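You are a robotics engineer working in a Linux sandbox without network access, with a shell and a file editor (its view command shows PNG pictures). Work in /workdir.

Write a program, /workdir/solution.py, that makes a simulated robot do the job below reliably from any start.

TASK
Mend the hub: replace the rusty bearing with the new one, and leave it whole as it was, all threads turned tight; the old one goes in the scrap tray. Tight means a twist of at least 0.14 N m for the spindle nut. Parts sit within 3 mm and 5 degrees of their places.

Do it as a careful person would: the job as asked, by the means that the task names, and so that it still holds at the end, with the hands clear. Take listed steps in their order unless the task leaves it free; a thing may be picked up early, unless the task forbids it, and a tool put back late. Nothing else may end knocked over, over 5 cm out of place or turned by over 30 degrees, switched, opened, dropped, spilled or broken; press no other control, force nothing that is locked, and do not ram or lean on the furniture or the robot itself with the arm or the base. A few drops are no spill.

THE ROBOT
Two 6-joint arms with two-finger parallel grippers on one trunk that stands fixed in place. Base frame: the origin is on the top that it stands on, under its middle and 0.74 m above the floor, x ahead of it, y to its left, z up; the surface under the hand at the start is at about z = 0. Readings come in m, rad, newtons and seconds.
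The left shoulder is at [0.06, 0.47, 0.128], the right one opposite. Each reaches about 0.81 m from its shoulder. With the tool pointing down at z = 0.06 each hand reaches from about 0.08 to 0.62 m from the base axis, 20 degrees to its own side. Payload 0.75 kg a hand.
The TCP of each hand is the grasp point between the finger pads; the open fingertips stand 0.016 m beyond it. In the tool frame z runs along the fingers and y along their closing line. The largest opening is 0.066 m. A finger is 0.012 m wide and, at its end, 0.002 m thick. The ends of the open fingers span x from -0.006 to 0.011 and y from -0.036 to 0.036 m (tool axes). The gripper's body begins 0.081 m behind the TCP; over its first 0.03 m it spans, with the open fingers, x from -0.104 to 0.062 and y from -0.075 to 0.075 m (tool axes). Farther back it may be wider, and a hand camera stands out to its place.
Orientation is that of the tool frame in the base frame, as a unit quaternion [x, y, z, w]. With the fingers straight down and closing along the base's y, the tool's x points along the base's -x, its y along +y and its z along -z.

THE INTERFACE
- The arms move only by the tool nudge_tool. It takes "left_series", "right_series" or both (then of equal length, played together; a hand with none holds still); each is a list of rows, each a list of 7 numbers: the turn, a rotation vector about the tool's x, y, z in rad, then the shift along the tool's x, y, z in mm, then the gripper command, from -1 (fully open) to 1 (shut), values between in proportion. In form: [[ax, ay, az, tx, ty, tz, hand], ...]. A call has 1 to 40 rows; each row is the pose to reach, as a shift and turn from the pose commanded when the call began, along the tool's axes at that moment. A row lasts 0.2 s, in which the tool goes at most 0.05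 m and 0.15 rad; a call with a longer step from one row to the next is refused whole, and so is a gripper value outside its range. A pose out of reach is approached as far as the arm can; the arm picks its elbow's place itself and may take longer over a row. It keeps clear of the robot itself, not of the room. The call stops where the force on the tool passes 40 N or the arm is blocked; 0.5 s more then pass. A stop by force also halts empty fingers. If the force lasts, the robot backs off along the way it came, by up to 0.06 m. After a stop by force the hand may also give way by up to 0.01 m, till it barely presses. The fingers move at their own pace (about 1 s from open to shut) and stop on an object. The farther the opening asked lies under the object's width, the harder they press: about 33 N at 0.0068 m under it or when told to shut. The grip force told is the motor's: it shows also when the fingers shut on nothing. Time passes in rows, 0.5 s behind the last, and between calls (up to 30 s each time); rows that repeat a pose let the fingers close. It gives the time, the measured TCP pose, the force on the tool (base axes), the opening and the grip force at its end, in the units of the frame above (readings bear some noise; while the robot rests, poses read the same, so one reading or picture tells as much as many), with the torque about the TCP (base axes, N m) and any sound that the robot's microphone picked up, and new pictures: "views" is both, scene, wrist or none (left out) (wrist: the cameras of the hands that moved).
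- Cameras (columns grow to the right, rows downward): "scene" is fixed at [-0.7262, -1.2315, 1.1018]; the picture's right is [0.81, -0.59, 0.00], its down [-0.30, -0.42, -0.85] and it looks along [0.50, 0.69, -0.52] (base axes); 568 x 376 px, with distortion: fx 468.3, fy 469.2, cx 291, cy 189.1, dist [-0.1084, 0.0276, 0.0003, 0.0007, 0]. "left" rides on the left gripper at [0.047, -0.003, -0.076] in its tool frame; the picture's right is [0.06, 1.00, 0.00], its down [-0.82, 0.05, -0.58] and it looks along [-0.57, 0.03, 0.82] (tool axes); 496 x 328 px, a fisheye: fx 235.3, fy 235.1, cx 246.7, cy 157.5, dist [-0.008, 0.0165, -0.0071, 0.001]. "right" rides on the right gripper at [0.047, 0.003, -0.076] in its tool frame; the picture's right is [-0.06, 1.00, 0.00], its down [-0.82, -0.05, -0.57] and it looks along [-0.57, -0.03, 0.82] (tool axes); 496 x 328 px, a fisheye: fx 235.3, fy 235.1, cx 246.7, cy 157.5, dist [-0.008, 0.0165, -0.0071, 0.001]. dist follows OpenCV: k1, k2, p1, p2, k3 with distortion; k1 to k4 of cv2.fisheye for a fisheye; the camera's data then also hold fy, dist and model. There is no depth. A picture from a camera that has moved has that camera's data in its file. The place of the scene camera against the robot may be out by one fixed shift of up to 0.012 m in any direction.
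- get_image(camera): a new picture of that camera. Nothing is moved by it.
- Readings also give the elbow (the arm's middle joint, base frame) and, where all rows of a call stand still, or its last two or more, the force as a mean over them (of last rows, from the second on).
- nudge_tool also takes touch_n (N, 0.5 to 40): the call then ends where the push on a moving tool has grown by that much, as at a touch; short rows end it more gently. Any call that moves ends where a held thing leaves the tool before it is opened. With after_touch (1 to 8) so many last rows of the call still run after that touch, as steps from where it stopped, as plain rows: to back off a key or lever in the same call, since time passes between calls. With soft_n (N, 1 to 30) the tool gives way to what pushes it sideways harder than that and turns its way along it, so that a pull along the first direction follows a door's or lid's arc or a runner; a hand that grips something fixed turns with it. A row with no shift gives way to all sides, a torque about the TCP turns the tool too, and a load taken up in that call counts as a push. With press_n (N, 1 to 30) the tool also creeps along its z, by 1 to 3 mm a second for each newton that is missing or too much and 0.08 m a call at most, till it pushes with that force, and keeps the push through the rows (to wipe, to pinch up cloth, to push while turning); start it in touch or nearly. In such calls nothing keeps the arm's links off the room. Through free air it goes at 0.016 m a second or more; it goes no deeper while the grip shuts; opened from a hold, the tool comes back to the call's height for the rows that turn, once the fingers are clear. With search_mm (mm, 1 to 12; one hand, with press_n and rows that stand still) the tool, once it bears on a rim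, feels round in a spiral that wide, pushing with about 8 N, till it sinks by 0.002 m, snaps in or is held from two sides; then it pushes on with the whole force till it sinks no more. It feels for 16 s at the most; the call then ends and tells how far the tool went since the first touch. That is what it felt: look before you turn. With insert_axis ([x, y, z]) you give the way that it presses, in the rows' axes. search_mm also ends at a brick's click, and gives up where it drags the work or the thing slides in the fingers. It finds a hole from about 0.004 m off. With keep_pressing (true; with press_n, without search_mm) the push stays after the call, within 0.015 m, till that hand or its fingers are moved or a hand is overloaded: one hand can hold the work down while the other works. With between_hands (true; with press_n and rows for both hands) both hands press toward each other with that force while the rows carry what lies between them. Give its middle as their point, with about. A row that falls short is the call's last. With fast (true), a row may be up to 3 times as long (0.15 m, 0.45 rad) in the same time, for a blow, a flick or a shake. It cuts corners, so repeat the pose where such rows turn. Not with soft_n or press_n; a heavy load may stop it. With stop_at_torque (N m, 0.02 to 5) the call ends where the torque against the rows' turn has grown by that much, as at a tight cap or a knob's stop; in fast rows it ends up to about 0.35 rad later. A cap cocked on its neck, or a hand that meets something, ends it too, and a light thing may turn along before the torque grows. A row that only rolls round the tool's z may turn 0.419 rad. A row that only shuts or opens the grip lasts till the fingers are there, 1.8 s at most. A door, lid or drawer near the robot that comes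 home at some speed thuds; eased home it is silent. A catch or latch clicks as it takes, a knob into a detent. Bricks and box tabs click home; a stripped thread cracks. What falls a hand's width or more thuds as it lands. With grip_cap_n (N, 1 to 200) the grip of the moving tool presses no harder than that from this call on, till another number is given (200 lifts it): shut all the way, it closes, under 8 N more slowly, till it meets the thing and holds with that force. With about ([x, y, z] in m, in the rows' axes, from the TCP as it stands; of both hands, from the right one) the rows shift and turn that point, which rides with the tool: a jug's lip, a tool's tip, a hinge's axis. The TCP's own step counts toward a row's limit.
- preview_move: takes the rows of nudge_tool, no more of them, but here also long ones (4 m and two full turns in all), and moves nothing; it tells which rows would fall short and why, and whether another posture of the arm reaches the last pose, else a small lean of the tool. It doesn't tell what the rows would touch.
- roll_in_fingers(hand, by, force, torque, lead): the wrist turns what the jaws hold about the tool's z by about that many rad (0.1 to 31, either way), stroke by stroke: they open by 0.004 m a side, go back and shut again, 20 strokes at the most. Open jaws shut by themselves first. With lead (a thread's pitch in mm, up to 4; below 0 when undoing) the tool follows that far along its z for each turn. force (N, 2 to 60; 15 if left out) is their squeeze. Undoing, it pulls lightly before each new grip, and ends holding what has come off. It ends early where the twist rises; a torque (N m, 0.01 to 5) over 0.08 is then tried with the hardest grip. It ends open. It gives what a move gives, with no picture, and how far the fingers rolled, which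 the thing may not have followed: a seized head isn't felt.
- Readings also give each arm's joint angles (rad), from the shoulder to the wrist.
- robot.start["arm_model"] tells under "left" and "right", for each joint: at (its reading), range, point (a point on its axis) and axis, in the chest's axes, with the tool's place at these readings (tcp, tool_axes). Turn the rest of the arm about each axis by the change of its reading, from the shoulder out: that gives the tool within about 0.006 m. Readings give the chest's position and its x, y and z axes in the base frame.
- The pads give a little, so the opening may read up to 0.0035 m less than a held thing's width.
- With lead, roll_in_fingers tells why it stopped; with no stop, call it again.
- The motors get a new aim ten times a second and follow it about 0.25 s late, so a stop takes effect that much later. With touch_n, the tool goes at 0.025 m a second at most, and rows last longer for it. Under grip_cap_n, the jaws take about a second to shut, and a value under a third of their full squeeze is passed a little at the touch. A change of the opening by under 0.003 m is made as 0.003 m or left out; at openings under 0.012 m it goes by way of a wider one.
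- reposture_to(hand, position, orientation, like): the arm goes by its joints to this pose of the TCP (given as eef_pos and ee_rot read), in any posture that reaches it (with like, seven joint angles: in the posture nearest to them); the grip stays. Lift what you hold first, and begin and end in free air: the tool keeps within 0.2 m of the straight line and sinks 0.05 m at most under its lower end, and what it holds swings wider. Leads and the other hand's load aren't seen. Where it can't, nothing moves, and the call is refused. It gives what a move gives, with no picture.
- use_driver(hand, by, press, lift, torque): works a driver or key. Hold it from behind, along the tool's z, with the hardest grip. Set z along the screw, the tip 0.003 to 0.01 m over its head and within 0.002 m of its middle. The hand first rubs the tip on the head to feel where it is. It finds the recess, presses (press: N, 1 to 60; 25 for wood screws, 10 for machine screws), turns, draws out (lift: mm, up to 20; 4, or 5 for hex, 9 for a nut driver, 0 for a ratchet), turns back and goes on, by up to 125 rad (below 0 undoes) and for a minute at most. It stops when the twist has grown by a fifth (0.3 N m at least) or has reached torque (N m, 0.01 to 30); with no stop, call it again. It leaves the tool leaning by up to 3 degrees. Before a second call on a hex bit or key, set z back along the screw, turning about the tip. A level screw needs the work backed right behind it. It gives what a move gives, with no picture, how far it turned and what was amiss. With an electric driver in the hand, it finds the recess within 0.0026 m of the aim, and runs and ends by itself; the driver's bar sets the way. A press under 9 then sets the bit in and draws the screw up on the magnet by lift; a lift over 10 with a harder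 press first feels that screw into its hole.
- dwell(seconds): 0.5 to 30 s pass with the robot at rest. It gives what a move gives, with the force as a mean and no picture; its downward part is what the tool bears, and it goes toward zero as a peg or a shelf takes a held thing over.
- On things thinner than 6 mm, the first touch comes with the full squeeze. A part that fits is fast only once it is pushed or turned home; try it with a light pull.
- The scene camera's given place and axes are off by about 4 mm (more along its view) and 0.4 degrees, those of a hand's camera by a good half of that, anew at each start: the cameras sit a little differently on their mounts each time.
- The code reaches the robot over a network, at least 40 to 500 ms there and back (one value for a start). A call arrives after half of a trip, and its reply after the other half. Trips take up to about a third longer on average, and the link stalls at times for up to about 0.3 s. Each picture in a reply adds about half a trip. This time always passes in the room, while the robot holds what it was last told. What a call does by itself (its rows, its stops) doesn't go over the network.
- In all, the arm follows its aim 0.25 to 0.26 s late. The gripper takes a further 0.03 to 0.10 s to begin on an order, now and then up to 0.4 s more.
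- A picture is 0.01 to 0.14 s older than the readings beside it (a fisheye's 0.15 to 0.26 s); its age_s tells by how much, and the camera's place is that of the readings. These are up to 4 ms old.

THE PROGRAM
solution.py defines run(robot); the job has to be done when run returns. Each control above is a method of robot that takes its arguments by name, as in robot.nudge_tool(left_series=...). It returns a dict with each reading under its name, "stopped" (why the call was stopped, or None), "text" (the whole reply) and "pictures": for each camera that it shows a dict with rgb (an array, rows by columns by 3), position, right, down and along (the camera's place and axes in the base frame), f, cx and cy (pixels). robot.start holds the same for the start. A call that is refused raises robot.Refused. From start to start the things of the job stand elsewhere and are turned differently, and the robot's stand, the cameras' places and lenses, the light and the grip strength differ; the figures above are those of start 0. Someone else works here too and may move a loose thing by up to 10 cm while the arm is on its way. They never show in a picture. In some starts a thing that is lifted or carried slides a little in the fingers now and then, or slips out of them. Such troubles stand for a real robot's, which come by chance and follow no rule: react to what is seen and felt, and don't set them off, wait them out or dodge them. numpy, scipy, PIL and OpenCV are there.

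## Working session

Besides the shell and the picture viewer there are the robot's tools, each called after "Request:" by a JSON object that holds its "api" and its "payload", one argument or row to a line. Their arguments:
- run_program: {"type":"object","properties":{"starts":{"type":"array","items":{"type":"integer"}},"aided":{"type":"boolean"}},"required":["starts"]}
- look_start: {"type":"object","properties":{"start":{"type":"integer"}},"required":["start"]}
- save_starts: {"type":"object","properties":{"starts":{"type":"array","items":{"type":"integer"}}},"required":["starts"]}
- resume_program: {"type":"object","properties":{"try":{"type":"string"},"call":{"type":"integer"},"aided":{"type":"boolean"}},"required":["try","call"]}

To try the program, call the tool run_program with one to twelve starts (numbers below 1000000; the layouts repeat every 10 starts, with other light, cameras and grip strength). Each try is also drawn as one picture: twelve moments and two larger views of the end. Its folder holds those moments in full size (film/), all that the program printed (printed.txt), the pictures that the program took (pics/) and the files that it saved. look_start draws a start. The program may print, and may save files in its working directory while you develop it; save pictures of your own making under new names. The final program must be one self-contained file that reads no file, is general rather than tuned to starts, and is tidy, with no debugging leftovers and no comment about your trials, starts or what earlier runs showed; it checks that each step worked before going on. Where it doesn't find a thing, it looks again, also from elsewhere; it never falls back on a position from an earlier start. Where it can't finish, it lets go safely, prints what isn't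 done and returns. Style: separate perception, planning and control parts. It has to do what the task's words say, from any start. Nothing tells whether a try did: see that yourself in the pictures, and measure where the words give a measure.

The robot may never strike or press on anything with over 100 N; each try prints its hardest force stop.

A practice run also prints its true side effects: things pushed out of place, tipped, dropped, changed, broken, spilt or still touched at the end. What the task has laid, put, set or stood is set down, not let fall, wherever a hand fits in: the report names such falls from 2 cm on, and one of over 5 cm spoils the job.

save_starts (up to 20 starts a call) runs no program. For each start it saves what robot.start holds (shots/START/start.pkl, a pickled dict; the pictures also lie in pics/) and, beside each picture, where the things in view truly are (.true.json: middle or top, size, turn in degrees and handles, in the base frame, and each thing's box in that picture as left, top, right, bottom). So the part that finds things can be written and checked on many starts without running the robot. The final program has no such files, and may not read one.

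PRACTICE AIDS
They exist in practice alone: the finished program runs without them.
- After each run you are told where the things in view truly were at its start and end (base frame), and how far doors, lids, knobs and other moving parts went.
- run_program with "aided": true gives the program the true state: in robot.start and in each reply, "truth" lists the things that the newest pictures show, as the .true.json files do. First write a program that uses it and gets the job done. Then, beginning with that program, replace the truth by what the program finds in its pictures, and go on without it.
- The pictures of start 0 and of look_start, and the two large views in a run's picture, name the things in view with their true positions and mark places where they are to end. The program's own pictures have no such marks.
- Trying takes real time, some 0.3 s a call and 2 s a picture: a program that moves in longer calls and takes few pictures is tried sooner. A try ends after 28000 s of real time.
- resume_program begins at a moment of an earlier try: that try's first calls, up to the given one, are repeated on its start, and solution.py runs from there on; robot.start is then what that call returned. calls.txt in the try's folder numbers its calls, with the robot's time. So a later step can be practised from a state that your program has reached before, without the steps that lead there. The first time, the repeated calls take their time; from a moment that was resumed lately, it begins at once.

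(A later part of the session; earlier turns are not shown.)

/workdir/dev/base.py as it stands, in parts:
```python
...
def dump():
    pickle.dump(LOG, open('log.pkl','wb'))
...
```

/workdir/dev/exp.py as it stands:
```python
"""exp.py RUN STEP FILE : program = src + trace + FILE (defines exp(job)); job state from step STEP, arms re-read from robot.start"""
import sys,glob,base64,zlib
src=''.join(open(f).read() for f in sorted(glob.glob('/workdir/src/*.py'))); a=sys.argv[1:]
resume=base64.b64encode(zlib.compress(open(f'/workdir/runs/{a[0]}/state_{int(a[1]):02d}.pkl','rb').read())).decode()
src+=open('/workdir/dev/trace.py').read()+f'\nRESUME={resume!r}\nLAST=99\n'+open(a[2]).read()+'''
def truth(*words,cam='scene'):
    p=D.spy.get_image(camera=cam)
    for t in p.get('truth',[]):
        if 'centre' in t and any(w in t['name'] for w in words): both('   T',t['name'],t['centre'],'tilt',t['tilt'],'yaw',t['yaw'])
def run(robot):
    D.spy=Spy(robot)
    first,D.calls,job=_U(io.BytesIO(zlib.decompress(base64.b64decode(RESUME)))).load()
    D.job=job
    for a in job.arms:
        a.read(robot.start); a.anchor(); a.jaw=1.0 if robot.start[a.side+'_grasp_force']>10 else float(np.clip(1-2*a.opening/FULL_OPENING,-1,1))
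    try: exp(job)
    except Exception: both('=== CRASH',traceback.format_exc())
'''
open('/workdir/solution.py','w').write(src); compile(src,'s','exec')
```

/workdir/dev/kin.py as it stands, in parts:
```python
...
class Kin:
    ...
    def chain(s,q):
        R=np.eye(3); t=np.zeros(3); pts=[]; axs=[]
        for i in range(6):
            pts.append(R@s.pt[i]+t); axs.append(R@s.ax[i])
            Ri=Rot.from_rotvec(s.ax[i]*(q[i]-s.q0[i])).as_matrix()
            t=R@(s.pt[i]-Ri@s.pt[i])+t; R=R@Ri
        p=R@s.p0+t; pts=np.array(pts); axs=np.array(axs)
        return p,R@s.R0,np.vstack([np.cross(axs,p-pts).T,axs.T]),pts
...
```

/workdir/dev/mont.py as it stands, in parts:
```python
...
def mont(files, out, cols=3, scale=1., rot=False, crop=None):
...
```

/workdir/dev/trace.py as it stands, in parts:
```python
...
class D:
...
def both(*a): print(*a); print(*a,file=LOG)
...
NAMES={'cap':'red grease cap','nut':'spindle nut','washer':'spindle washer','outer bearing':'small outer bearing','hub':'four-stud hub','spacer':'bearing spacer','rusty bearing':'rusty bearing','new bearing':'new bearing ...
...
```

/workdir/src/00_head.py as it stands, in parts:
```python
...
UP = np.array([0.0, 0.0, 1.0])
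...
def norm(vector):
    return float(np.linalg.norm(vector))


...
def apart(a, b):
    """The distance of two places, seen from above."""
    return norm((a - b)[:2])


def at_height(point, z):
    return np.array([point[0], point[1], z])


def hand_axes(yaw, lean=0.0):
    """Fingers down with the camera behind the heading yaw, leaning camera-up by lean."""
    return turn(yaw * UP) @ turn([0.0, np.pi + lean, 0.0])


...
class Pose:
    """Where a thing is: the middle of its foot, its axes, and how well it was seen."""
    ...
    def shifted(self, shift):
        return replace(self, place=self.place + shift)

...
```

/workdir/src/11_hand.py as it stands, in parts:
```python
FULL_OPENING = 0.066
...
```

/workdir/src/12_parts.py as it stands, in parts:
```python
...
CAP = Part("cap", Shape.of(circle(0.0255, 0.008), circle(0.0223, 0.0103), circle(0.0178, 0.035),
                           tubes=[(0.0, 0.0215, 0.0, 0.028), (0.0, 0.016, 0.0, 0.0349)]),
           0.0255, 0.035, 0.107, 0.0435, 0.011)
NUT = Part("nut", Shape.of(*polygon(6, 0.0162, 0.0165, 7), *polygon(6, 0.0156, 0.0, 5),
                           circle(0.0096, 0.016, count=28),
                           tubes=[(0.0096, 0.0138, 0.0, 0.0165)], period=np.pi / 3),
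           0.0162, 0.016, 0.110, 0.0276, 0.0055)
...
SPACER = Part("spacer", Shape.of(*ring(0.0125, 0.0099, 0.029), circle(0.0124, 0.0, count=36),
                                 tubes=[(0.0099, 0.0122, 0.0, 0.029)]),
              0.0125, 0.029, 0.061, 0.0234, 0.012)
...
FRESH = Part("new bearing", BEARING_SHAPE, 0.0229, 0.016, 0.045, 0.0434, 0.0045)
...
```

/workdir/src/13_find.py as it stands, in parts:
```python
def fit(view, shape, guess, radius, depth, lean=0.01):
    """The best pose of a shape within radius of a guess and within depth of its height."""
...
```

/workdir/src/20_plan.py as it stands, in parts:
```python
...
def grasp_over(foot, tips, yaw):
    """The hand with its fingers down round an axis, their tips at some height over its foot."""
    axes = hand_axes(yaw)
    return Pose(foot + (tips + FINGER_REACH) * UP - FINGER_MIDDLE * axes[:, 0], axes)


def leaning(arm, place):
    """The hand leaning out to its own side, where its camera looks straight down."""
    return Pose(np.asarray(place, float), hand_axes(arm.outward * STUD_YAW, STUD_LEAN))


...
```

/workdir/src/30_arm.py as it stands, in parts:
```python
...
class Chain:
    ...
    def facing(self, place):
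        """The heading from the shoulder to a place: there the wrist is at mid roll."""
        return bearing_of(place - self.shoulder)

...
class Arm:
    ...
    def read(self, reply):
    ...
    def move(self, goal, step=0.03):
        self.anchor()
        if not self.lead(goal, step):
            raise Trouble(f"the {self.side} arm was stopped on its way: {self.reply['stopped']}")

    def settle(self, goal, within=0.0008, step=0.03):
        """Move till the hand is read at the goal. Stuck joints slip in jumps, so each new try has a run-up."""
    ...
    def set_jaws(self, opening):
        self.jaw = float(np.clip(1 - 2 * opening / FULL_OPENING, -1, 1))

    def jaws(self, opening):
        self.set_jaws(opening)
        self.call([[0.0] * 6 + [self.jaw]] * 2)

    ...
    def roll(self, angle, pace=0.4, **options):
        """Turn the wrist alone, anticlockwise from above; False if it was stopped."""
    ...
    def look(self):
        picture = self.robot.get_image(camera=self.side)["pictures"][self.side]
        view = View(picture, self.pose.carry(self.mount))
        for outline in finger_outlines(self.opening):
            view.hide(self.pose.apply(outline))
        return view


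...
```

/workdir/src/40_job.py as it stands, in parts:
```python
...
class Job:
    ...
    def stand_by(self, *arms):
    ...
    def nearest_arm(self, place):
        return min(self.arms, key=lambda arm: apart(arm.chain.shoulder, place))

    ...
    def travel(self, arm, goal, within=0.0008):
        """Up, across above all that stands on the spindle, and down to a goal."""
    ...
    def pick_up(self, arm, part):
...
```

```bash
cd /workdir
grep "=== step" runs/039_start20/trace.txt runs/039_start11/trace.txt runs/039_start22/trace.txt | grep -E "step (7|9|10|11) "; cat > tmp/x3.py <<'E'
def snap(job,arm,tag,views):
    v=arm.look(); views.append(dict(tag=tag,pic=D.spy.pic,camera=vars(v.camera),hand=vars(arm.pose),opening=arm.opening,truth=D.truth))
def exp(job):
    a=job.near; views=[]
    g=D.spy.robot.get_image
    class R:
        def __getattr__(s,n): return getattr(D.spy,n)
        def get_image(s,**k):
            r=D.spy.get_image(**k); D.spy.pic=r['pictures'][k['camera']]; return r
    for arm in job.arms: arm.robot=R()
    rs=np.random.default_rng(int(a.opening*1e6)+D.calls)
    for part,flip in ((SPACER,0),(CAP,FLIP),(NUT,0),(FRESH,1-FLIP)):
        arm=job.nearest_arm(job.loose[part].place); spot=job.loose[part].place
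        for o in job.arms:
            if o is not arm: job.stand_by(o)
        job.pick_up(arm,part)
        yaw=arm.chain.facing(spot)
        arm.move(Pose(at_height(spot,0.17),hand_axes(yaw)))
        arm.move(Pose(at_height(spot,0.13),hand_axes(yaw,0.75)))
        if flip:
            arm.move(Pose(at_height(spot,0.14),hand_axes(yaw,1.3)))
            arm.roll(2.7)
        else:
            arm.move(Pose(at_height(spot,0.125),hand_axes(yaw,1.4)))
        arm.jaws(FULL_OPENING); job.loads.clear()
        if flip: arm.roll(-2.7)
        arm.move(Pose(at_height(spot,0.25),hand_axes(yaw,0.5)))
    job.stand_by(*job.arms); T={}
    for arm in job.arms:
        arm.move(leaning(arm, [job.axis[0], job.axis[1] / 2 + arm.outward * 0.11, 0.32])); snap(job,arm,'survey',views); T.update(D.truth)
        job.stand_by(arm); snap(job,arm,'survey',views); T.update(D.truth)
    for part in (SPACER,CAP,NUT,FRESH):
        t=T.get(NAMES[part.name]); both(part.name,t and (t['centre'],t['tilt'],t['yaw']))
        if not t: continue
        c=np.array(t['centre']); arm=job.nearest_arm(c)
        if c[2]<0 or c[0]>0.28 or norm(c[:2])<0.1 or apart(c,arm.chain.shoulder)<0.15: continue
        for z in (0.17,0.11):
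            job.travel(arm,grasp_over(at_height(c,0),z,arm.chain.facing(c)),0.004); snap(job,arm,part.name,views)
    pickle.dump(views,open('views.pkl','wb'))
FLIP=1
E
python3 dev/exp.py 039_start20 7 tmp/x3.py
```

```text
runs/039_start20/trace.txt:=== step 7 after call 319 time 699.7
runs/039_start20/trace.txt:=== step 9 after call 418 time 900.4
runs/039_start20/trace.txt:=== step 10 after call 470 time 1016.0
runs/039_start20/trace.txt:=== step 11 after call 510 time 1104.8
runs/039_start11/trace.txt:=== step 7 after call 309 time 539.3
runs/039_start11/trace.txt:=== step 9 after call 403 time None
runs/039_start11/trace.txt:=== step 10 after call 451 time 783.1
runs/039_start11/trace.txt:=== step 11 after call 481 time None
runs/039_start22/trace.txt:=== step 7 after call 310 time 518.8
runs/039_start22/trace.txt:=== step 9 after call 405 time 752.6
runs/039_start22/trace.txt:=== step 10 after call 454 time 845.4
runs/039_start22/trace.txt:=== step 11 after call 486 time 894.3
```

Request:
{"api": "resume_program", "payload": {
  "try": "runs/039_start20",
  "call": 319,
  "aided": true
}}

```text
start 20: the program ran to its end; ended at 955 s after 118 calls; force stops 0; side effects: none; picture: runs/047_start20/film.png
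truly, at the start (base frame, m): new bearing middle [0.151, -0.19, 0.008], turned 143.0 degrees; four-stud hub middle [0.14, 0.05, 0.076], turned -90.0 degrees; red grease cap middle [0.14, 0.05, 0.125], turned -90.0 degrees; scrap tray top [0.054, 0.26, 0.004], turned -103.0 degrees; hub leaflet middle [0.447, 0.123, 0.133], turned -99.0 degrees; scrap tray middle [0.054, 0.26, 0.014], turned -103.0 degrees
truly, at the end (base frame, m): new bearing middle [0.131, -0.237, 0.008], turned 156.0 degrees; bearing spacer middle [0.226, 0.247, 0.013], turned -140.0 degrees; four-stud hub middle [0.233, -0.102, 0.036], turned -85.0 degrees; small outer bearing middle [0.233, -0.101, 0.058], turned -79.0 degrees; spindle washer middle [0.252, 0.226, 0.002], turned 179.0 degrees; spindle nut middle [0.144, 0.244, 0.014], turned -103.0 degrees; red grease cap middle [0.247, 0.165, 0.018], turned 27.0 degrees; rusty bearing middle [0.052, 0.256, 0.012], turned -104.0 degrees; scrap tray top [0.054, 0.26, 0.004], turned -103.0 degrees; scrap tray middle [0.054, 0.26, 0.014], turned -103.0 degrees; hub leaflet middle [0.447, 0.123, 0.133], turned -99.0 degrees
spacer ([0.226, 0.247, 0.013], 90, -140.0)
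cap ([0.247, 0.165, 0.018], 0, 27.0)
nut ([0.144, 0.244, 0.014], 90, -103.0)
new bearing ([0.131, -0.237, 0.008], 0, 156.0)
```

```bash
cd /workdir; python3 - <<'E'
s=open('tmp/x3.py').read()
old=s[s.index("        job.pick_up(arm,part)"):s.index("        arm.jaws(FULL_OPENING); job.loads.clear()")]
new='''        yaw=arm.chain.facing(spot)
        if flip:
            arm.set_jaws(FULL_OPENING); job.travel(arm,grasp_over(spot,0.07,yaw),0.002)
            spot=fit(arm.look(),part.shape,Pose(spot),0.025,0.012).place
            ax=hand_axes(yaw,-0.75); g=Pose(spot+(0.011 if part is FRESH else 0.018)*UP-ax@np.array([0.0025,0,0.009]),ax)
            arm.settle(g.shifted(0.04*UP),0.002); arm.settle(g,0.002); arm.jaws(0); both(part.name,arm.opening)
            arm.move(g.shifted(0.13*UP))
        else:
            job.pick_up(arm,part)
        arm.move(Pose(at_height(spot,0.17),hand_axes(yaw)))
        arm.move(Pose(at_height(spot,0.13),hand_axes(yaw,0.75)))
        arm.move(Pose(at_height(spot,0.125),hand_axes(yaw,1.45)))
'''
s=s.replace(old,new).replace("        if flip: arm.roll(-2.7)\n","").replace("(FRESH,1-FLIP)","(FRESH,FLIP)")
open('tmp/x3.py','w').write(s)
E
python3 dev/exp.py 039_start11 7 tmp/x3.py
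```

```text
(no output)
```

Request:
{"api": "resume_program", "payload": {
  "try": "runs/039_start11",
  "call": 309,
  "aided": true
}}

```text
start 11: the program ran to its end; ended at 688 s after 94 calls; force stops 0; side effects: none; picture: runs/048_start11/film.png
truly, at the start (base frame, m): new bearing middle [0.027, -0.176, 0.008], turned -72.0 degrees; four-stud hub middle [0.14, -0.05, 0.076], turned -90.0 degrees; red grease cap middle [0.14, -0.05, 0.125], turned -90.0 degrees; scrap tray top [0.164, 0.168, 0.004], turned -91.0 degrees; hub leaflet middle [0.416, 0.058, 0.133], turned -98.0 degrees; scrap tray middle [0.164, 0.168, 0.014], turned -91.0 degrees
truly, at the end (base frame, m): new bearing middle [0.034, -0.171, 0.008], turned -71.0 degrees; bearing spacer middle [0.315, -0.315, 0.013], turned -61.0 degrees; four-stud hub middle [0.166, -0.186, 0.036], turned -94.0 degrees; small outer bearing middle [0.166, -0.185, 0.058], turned -94.0 degrees; spindle washer middle [0.217, -0.297, 0.002], turned -68.0 degrees; spindle nut middle [-0.004, -0.279, 0.008], turned 34.0 degrees; red grease cap middle [0.085, -0.267, 0.018], turned -130.0 degrees; rusty bearing middle [0.168, 0.163, 0.012], turned -81.0 degrees; scrap tray top [0.164, 0.168, 0.004], turned -91.0 degrees; scrap tray middle [0.164, 0.168, 0.014], turned -91.0 degrees; hub leaflet middle [0.416, 0.058, 0.133], turned -98.0 degrees
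cap 0.0
new bearing 0.0426
spacer ([0.315, -0.315, 0.013], 90, -61.0)
cap ([0.085, -0.267, 0.018], 0, -130.0)
=== CRASH Traceback (most recent call last):
  File "solution.py", line 1667, in run
    try: exp(job)
         ~~~^^^^^
  File "solution.py", line 1653, in exp
    job.travel(arm,grasp_over(at_height(c,0),z,arm.chain.facing(c)),0.004); snap(job,arm,part.name,views)
    ~~~~~~~~~~^^^^^^^^^^^^^^^^^^^^^^^^^^^^^^^^^^^^^^^^^^^^^^^^^^^^^^^^^^^^
  File "solution.py", line 1099, in travel
    arm.settle(goal, within)
    ~~~~~~~~~~^^^^^^^^^^^^^^
  File "solution.py", line 1567, in g
    try: r=f(*a,**k)
           ~^^^^^^^^
  File "solution.py", line 859, in settle
    if not play({self: commands[:-1]}):
           ~~~~^^^^^^^^^^^^^^^^^^^^^^^
  File "solution.py", line 905, in play
    reply = arms[0].robot.nudge_tool(**series)
  File "solution.py", line 1528, in call
    r=f(**kw); D.calls+=1
           ~~~~~~~~~~~~^^
Refused: row 1 steps farther than a row can; nothing moved
```

```bash
cd /workdir; sed -i 's/^FLIP=1/FLIP=0/' tmp/x3.py; python3 dev/exp.py 039_start22 7 tmp/x3.py
```

```text
(no output)
```

Request:
{"api": "resume_program", "payload": {
  "try": "runs/039_start22",
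  "call": 310,
  "aided": true
}}

```text
start 22: the program ran to its end; ended at 772 s after 98 calls; force stops 0; side effects: none; picture: runs/049_start22/film.png
truly, at the start (base frame, m): new bearing middle [0.181, 0.196, 0.008], turned 2.0 degrees; four-stud hub middle [0.16, 0.05, 0.076], turned 90.0 degrees; red grease cap middle [0.16, 0.05, 0.125], turned 90.0 degrees; scrap tray top [0.132, -0.114, 0.004], turned 97.0 degrees; scrap tray middle [0.132, -0.114, 0.014], turned 97.0 degrees
truly, at the end (base frame, m): new bearing middle [0.167, 0.226, 0.008], turned -7.0 degrees; bearing spacer middle [0.309, 0.209, 0.013], turned -138.0 degrees; four-stud hub middle [0.265, -0.117, 0.036], turned 90.0 degrees; small outer bearing middle [0.265, -0.118, 0.058], turned 90.0 degrees; spindle washer middle [0.126, 0.243, 0.002], turned 122.0 degrees; spindle nut middle [0.056, 0.169, 0.014], turned 172.0 degrees; red grease cap middle [0.313, 0.107, 0.024], turned 165.0 degrees; rusty bearing middle [0.127, -0.118, 0.012], turned 104.0 degrees; scrap tray top [0.132, -0.114, 0.004], turned 97.0 degrees; scrap tray middle [0.132, -0.114, 0.014], turned 97.0 degrees; hub leaflet middle [-0.178, 0.086, 0.133], turned 90.0 degrees
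spacer ([0.309, 0.209, 0.013], 90, -138.0)
cap ([0.313, 0.107, 0.024], 99, 165.0)
nut ([0.056, 0.169, 0.014], 90, 172.0)
new bearing ([0.167, 0.226, 0.008], 0, -7.0)
```

```bash
cd /workdir; cat dev/vlib.py | head -70; python3 - <<'E'
import pickle,sys,cv2,numpy as np
sys.path.insert(0,'dev'); from mont import mont
ims=[]
for r in ('047_start20','049_start22'):
    V=pickle.load(open(f'runs/{r}/views.pkl','rb'))
    print([v['tag'] for v in V])
    ims+=[np.ascontiguousarray(v['pic']['rgb'][:200,130:370,::-1]) for v in V[5::2]]
mont(ims,'tmp/m.png',3,1.7)
E
```

```text
import sys,json,glob,pickle,os
for f in sorted(glob.glob('/workdir/src/[012]*.py')): exec(open(f).read())
np.set_printoptions(precision=4, suppress=True, linewidth=200)
def loadpic(f):
    d=json.load(open(f[:-4]+'.json')); d['rgb']=cv2.imread(f)[:,:,::-1].copy(); return d
def draw(pic,view,items,S=3,gamma=0.7,box=None,txt=''):
    im=(255*(pic['rgb'][:,:,::-1]/255.)**gamma).astype(np.uint8).copy()
    im[view.usable<0.5]=im[view.usable<0.5]*0.7+np.array([50,0,0])
    im=cv2.resize(im,None,fx=S,fy=S,interpolation=cv2.INTER_CUBIC); allp=[]
    for shape,pose in items:
        _,px,n=outline_in(view,shape,pose); off,w=nearest_edges(view,px,n,2.); allp.append(px)
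        for u,o,ww in zip(px,off,w):
            if np.abs(u).max()<3000: cv2.circle(im,tuple(int(round((v+.5)*S-.5)) for v in u),1,(0,255,0) if ww>0.3 and abs(o)<0.9 else (0,0,255),-1 if S>2 else 0)
    if box is not None:
        c=(np.vstack(allp).min(0)+np.vstack(allp).max(0))/2; h,w_=pic['rgb'].shape[:2]
        x=int(np.clip(c[0]-box/2,0,w_-box)); y=int(np.clip(c[1]-box/2,0,h-box)); im=im[int(y*S):int(y*S)+int(box*S),int(x*S):int(x*S)+int(box*S)].copy()
    cv2.putText(im,txt,(3,14),0,0.45,(0,255,255),1)
    return im
def sheet(ims,cols,out='/workdir/tmp/m.png'):
    h=max(i.shape[0] for i in ims); w=max(i.shape[1] for i in ims)
    ims=[cv2.copyMakeBorder(i,0,h-i.shape[0],0,w-i.shape[1],0) for i in ims]
    while len(ims)%cols: ims.append(ims[0]*0)
    cv2.imwrite(out,np.vstack([np.hstack(ims[i:i+cols]) for i in range(0,len(ims),cols)]))
def shapefit(make,theta,obs,spread,iters=6,fixed=(),sig=0.003):
    """obs: list of [view,pose]; fits shared shape parameters and the poses."""
    from scipy.optimize import least_squares
    names=[k for k in theta if k not in fixed]; th0=dict(theta); priors=[p for v,p in obs]
    for it in range(iters):
        sh=make(**theta); data=[]
        for v,p in obs:
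            seen=sh.visible((v.camera.place-p.place)@p.axes); _,px,n=outline_in(v,sh,p); off,w=nearest_edges(v,px,n,3. if it<2 else 2. if it<4 else 1.5)
            data.append((seen,px+off[:,None]*n,n,np.sqrt(w)))
        def res(x):
            s=make(**{**theta,**{k:theta[k]+x[i]*1e-3 for i,k in enumerate(names)}}); out=[[(theta[k]+x[i]*1e-3-th0[k])/sig for i,k in enumerate(names)]]
            for j,((v,p),(seen,tg,n,w)) in enumerate(zip(obs,data)):
                d=x[len(names)+6*j:][:6]*[1e-3,1e-3,1e-3,1e-2,1e-2,1e-2]; q=Pose(p.place+d[:3],turn(d[3:])@p.axes)
                out+=[w*((v.project(q.apply(s.points[seen]))-tg)*n).sum(1), np.r_[q.place-priors[j].place,turn_vector(q.axes@priors[j].axes.T)]/spread*0.5]
            return np.concatenate(out)
        x=least_squares(res,np.zeros(len(names)+6*len(obs)),loss='soft_l1',f_scale=0.5,max_nfev=8,diff_step=None).x
        theta={**theta,**{k:theta[k]+x[i]*1e-3 for i,k in enumerate(names)}}
        for j,o in enumerate(obs):
            d=x[len(names)+6*j:][:6]*[1e-3,1e-3,1e-3,1e-2,1e-2,1e-2]; o[1]=Pose(o[1].place+d[:3],turn(d[3:])@o[1].axes)
    print({k:round(v,4) for k,v in theta.items()})
    return theta
_M={}
def toolpose(r,side): return Pose(np.array(r[side+'_eef_pos']),Rotation.from_quat(r[side+'_ee_rot']).as_matrix())
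def mount0(side,start=0):
    if (side,start) not in _M:
        S=pickle.load(open(f'/workdir/shots/{start}/start.pkl','rb')); t=toolpose(S,side); c=View(S['pictures'][side]).camera
        nom=Pose(t.axes.T@(c.place-t.place),t.axes.T@c.axes); _M[side,start]=(nom,calibrate_mount(S['pictures'][side],nom,0.066))
    return _M[side,start]
def oldlog(run):
    """views of the first dev harness (start 0)"""
    out=[]
    for tag,r in pickle.load(open(f'/workdir/runs/{run}/log.pkl','rb')):
        for side,pic in r['pictures'].items():
            if side=='scene' : continue
            nom,m=mount0(side); c=View(pic).camera; Rt=c.axes@nom.axes.T; t=Pose(c.place-Rt@nom.place,Rt)
            v=View(pic,Pose(t.apply(m.place),t.axes@m.axes)); w=r.get(side+'_gripper_width',0.066)
            for o in finger_outlines(w): v.hide(t.apply(o))
            v.tool=t; v.pic=pic; v.side=side; v.truth={x['name']:x for x in r.get('truth') or [] if 'centre' in x}; out.append(v)
            if len(r['pictures'])>1: break
    return out
def survey_views(run):
    out=[]
    for o in pickle.load(open(f'/workdir/runs/{run}/views.pkl','rb')):
        t=Pose(**o['pose']); v=View(o['pic'],t.carry(Pose(**o['mount'])))
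        for ol in finger_outlines(o['w']): v.hide(t.apply(ol))
        v.tool=t; v.pic=o['pic']; v.side=o['side']; v.tag=o['tag']; v.truth={x['name']:x for x in o['truth'] or [] if 'centre' in x}; out.append(v)
    return out
['survey', 'survey', 'survey', 'survey', 'spacer', 'spacer', 'cap', 'cap', 'nut', 'nut', 'new bearing', 'new bearing']
['survey', 'survey', 'survey', 'survey', 'nut', 'nut', 'new bearing', 'new bearing']
```

View /workdir/tmp/m.png

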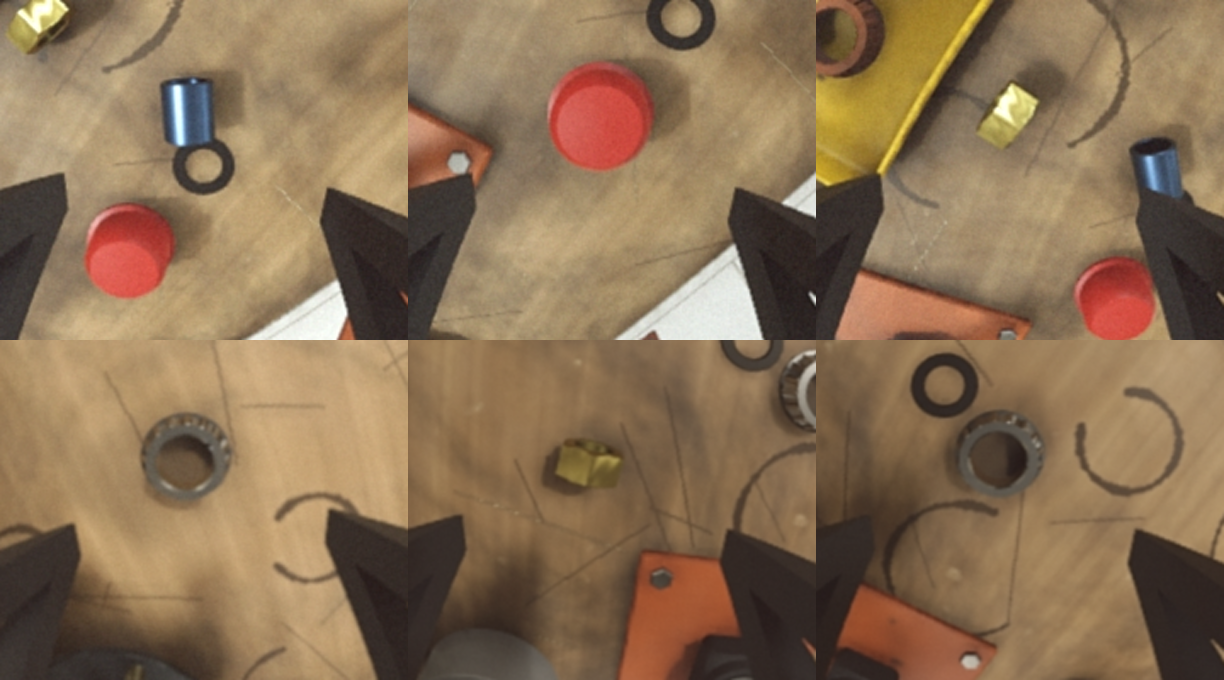

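```bash
cd /workdir
grep -n -B12 -A3 "> tighten" runs/039_start20/trace.txt | cut -c1-130; for r in runs/038_start*/printed.txt runs/039_start*/trace.txt; do grep -B1 -A1 "heard: snap" $r | grep -oE "F\[[^]]*\]" | tr '\n' ' '; echo -n " pop "; grep -B1 "heard: pop" $r | grep -oE "F\[[^]]*\]" | tr '\n' ' '; echo; done; cat > tmp/x4.py <<'E'
def exp(job):
    a=job.near
    def yaw():
        p=D.spy.get_image(camera=a.side)
        return [(t['yaw'],t['centre'][2]) for t in p['truth'] if t['name']=='spindle nut']
    out=[]
    for k in range(20):
        a.roll(-0.015); out.append((round(np.degrees(a.angles[5]),1),a.torque[2],a.opening,yaw() if k%2==0 else ''))
        if a.torque[2]>0.42: break
    both('tighten',*out,yaw()); out=[]
    for k in range(22):
        a.roll(0.015); out.append((round(np.degrees(a.angles[5]),1),a.torque[2],yaw() if k%3==0 else ''))
    both('undo',*out); out=[]
    a.jaws(0.05)
    for k in range(8):
        a.roll(-0.015); out.append((round(np.degrees(a.angles[5]),1),a.torque[2]))
    both('free',*out)
np.set_printoptions(legacy='1.25')
E
python3 dev/exp.py 039_start20 11 tmp/x4.py
```

```text
554- 593    . settle n1  l [139.7  51.3 133.8] off[-0.4 -0.8  0.8] F[ 2. -6. -4.] Tz-0.02 w0.0448
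555- 594    . jaws n1  l [139.5  51.2 134.9] off[-0.6 -0.9  1.9] F[ 0.  0. -5.] Tz0.06 w0.0278
556- 596    . roll n2 True l [141.5  51.9 134.3] off[0. 0. 0.] F[ 3. -9. -5.] Tz0.10 w0.0278
557- 597    . jaws n1  l [140.2  51.8 134.5] off[-1.3 -0.1  0.2] F[ 2. -9. -2.] Tz0.03 w0.0448
558- 598    . roll n1 True l [139.6  52.4 136.3] off[0. 0. 0.] F[  4. -14.   2.] Tz-0.06 w0.0448
559- 599    . settle n1  l [140.2  52.3 132.4] off[0.1 0.2 0.2] F[-3. 12. -3.] Tz0.01 w0.0448
560- 600    . jaws n1  l [140.3  51.4 132.4] off[ 0.2 -0.7  0.2] F[-4. 14. -0.] Tz0.03 w0.0278
561- 602    . roll n2 True l [140.8  51.6 131.5] off[0. 0. 0.] F[-4. 15.  0.] Tz0.25 w0.0278
562- 603    . jaws n1  l [141.3  50.2 131.4] off[ 0.5 -1.4 -0.1] F[-0.  1.  2.] Tz-0.05 w0.0448
563- 604    . roll n1 True l [141.4  49.9 131.4] off[0. 0. 0.] F[-2. 11. -1.] Tz0.01 w0.0448
564- 605    . settle n1  l [140.5  53.  132. ] off[0.4 0.9 0.5] F[  4. -16.   1.] Tz-0.03 w0.0448
565- 606    . jaws n1  l [140.9  51.8 132.2] off[ 0.8 -0.3  0.7] F[  4. -16.   0.] Tz0.00 w0.0278
566: 606    > tighten left
567- 607     . roll n1 True l [140.9  51.8 132.2] off[0. 0. 0.] F[  2. -16.   0.] Tz0.04 w0.0278
568- 608     . roll n1 True l [140.9  51.8 132.2] off[0. 0. 0.] F[ 2. -9. -3.] Tz0.27 w0.0278
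569- 609     . roll n1 True l [140.9  51.8 132.2] off[0. 0. 0.] F[  4. -18.   0.] Tz0.28 w0.0278
F[ 0. -2. 21.] F[-0. -0. 21.]  pop F[  1.  -4. -14.] 
F[-2.  3. 19.] F[-1.  1. 21.]  pop 
F[ 1. -4. 18.] F[-0. -2. 20.]  pop 
F[-1.  1. 25.] F[-2.  1. 22.]  pop 
F[ 2. -6. 17.] F[ 3. -3. 20.]  pop F[  1.  -3. -14.] 
F[ 1. -3. 22.] F[-1.  1. 24.]  pop F[ -0.   2. -18.] 
F[ 1. -3. 17.]  pop 
F[-2.  1. 11.] F[-0. -3. 18.]  pop 
F[ 0. -5. 19.] F[-2. -5. 21.]  pop 
F[-1.  0. 20.] F[-0. -2. 22.]  pop F[ -1.   2. -18.] 
 pop 
F[-0.  1. 21.] F[ 1.  1. 22.]  pop 
F[ 0.  1. 24.] F[-1.  2. 25.]  pop F[ -2.   5. -20.] 
 pop 
 pop 
 pop 
 pop 
F[-1. -0. 18.] F[-1. -2. 18.]  pop 
 pop 
F[ 1. -4. 10.] F[ 2. -2. 15.]  pop 
 pop 
F[ 1. -0. 23.] F[ 1.  0. 19.]  pop 
```

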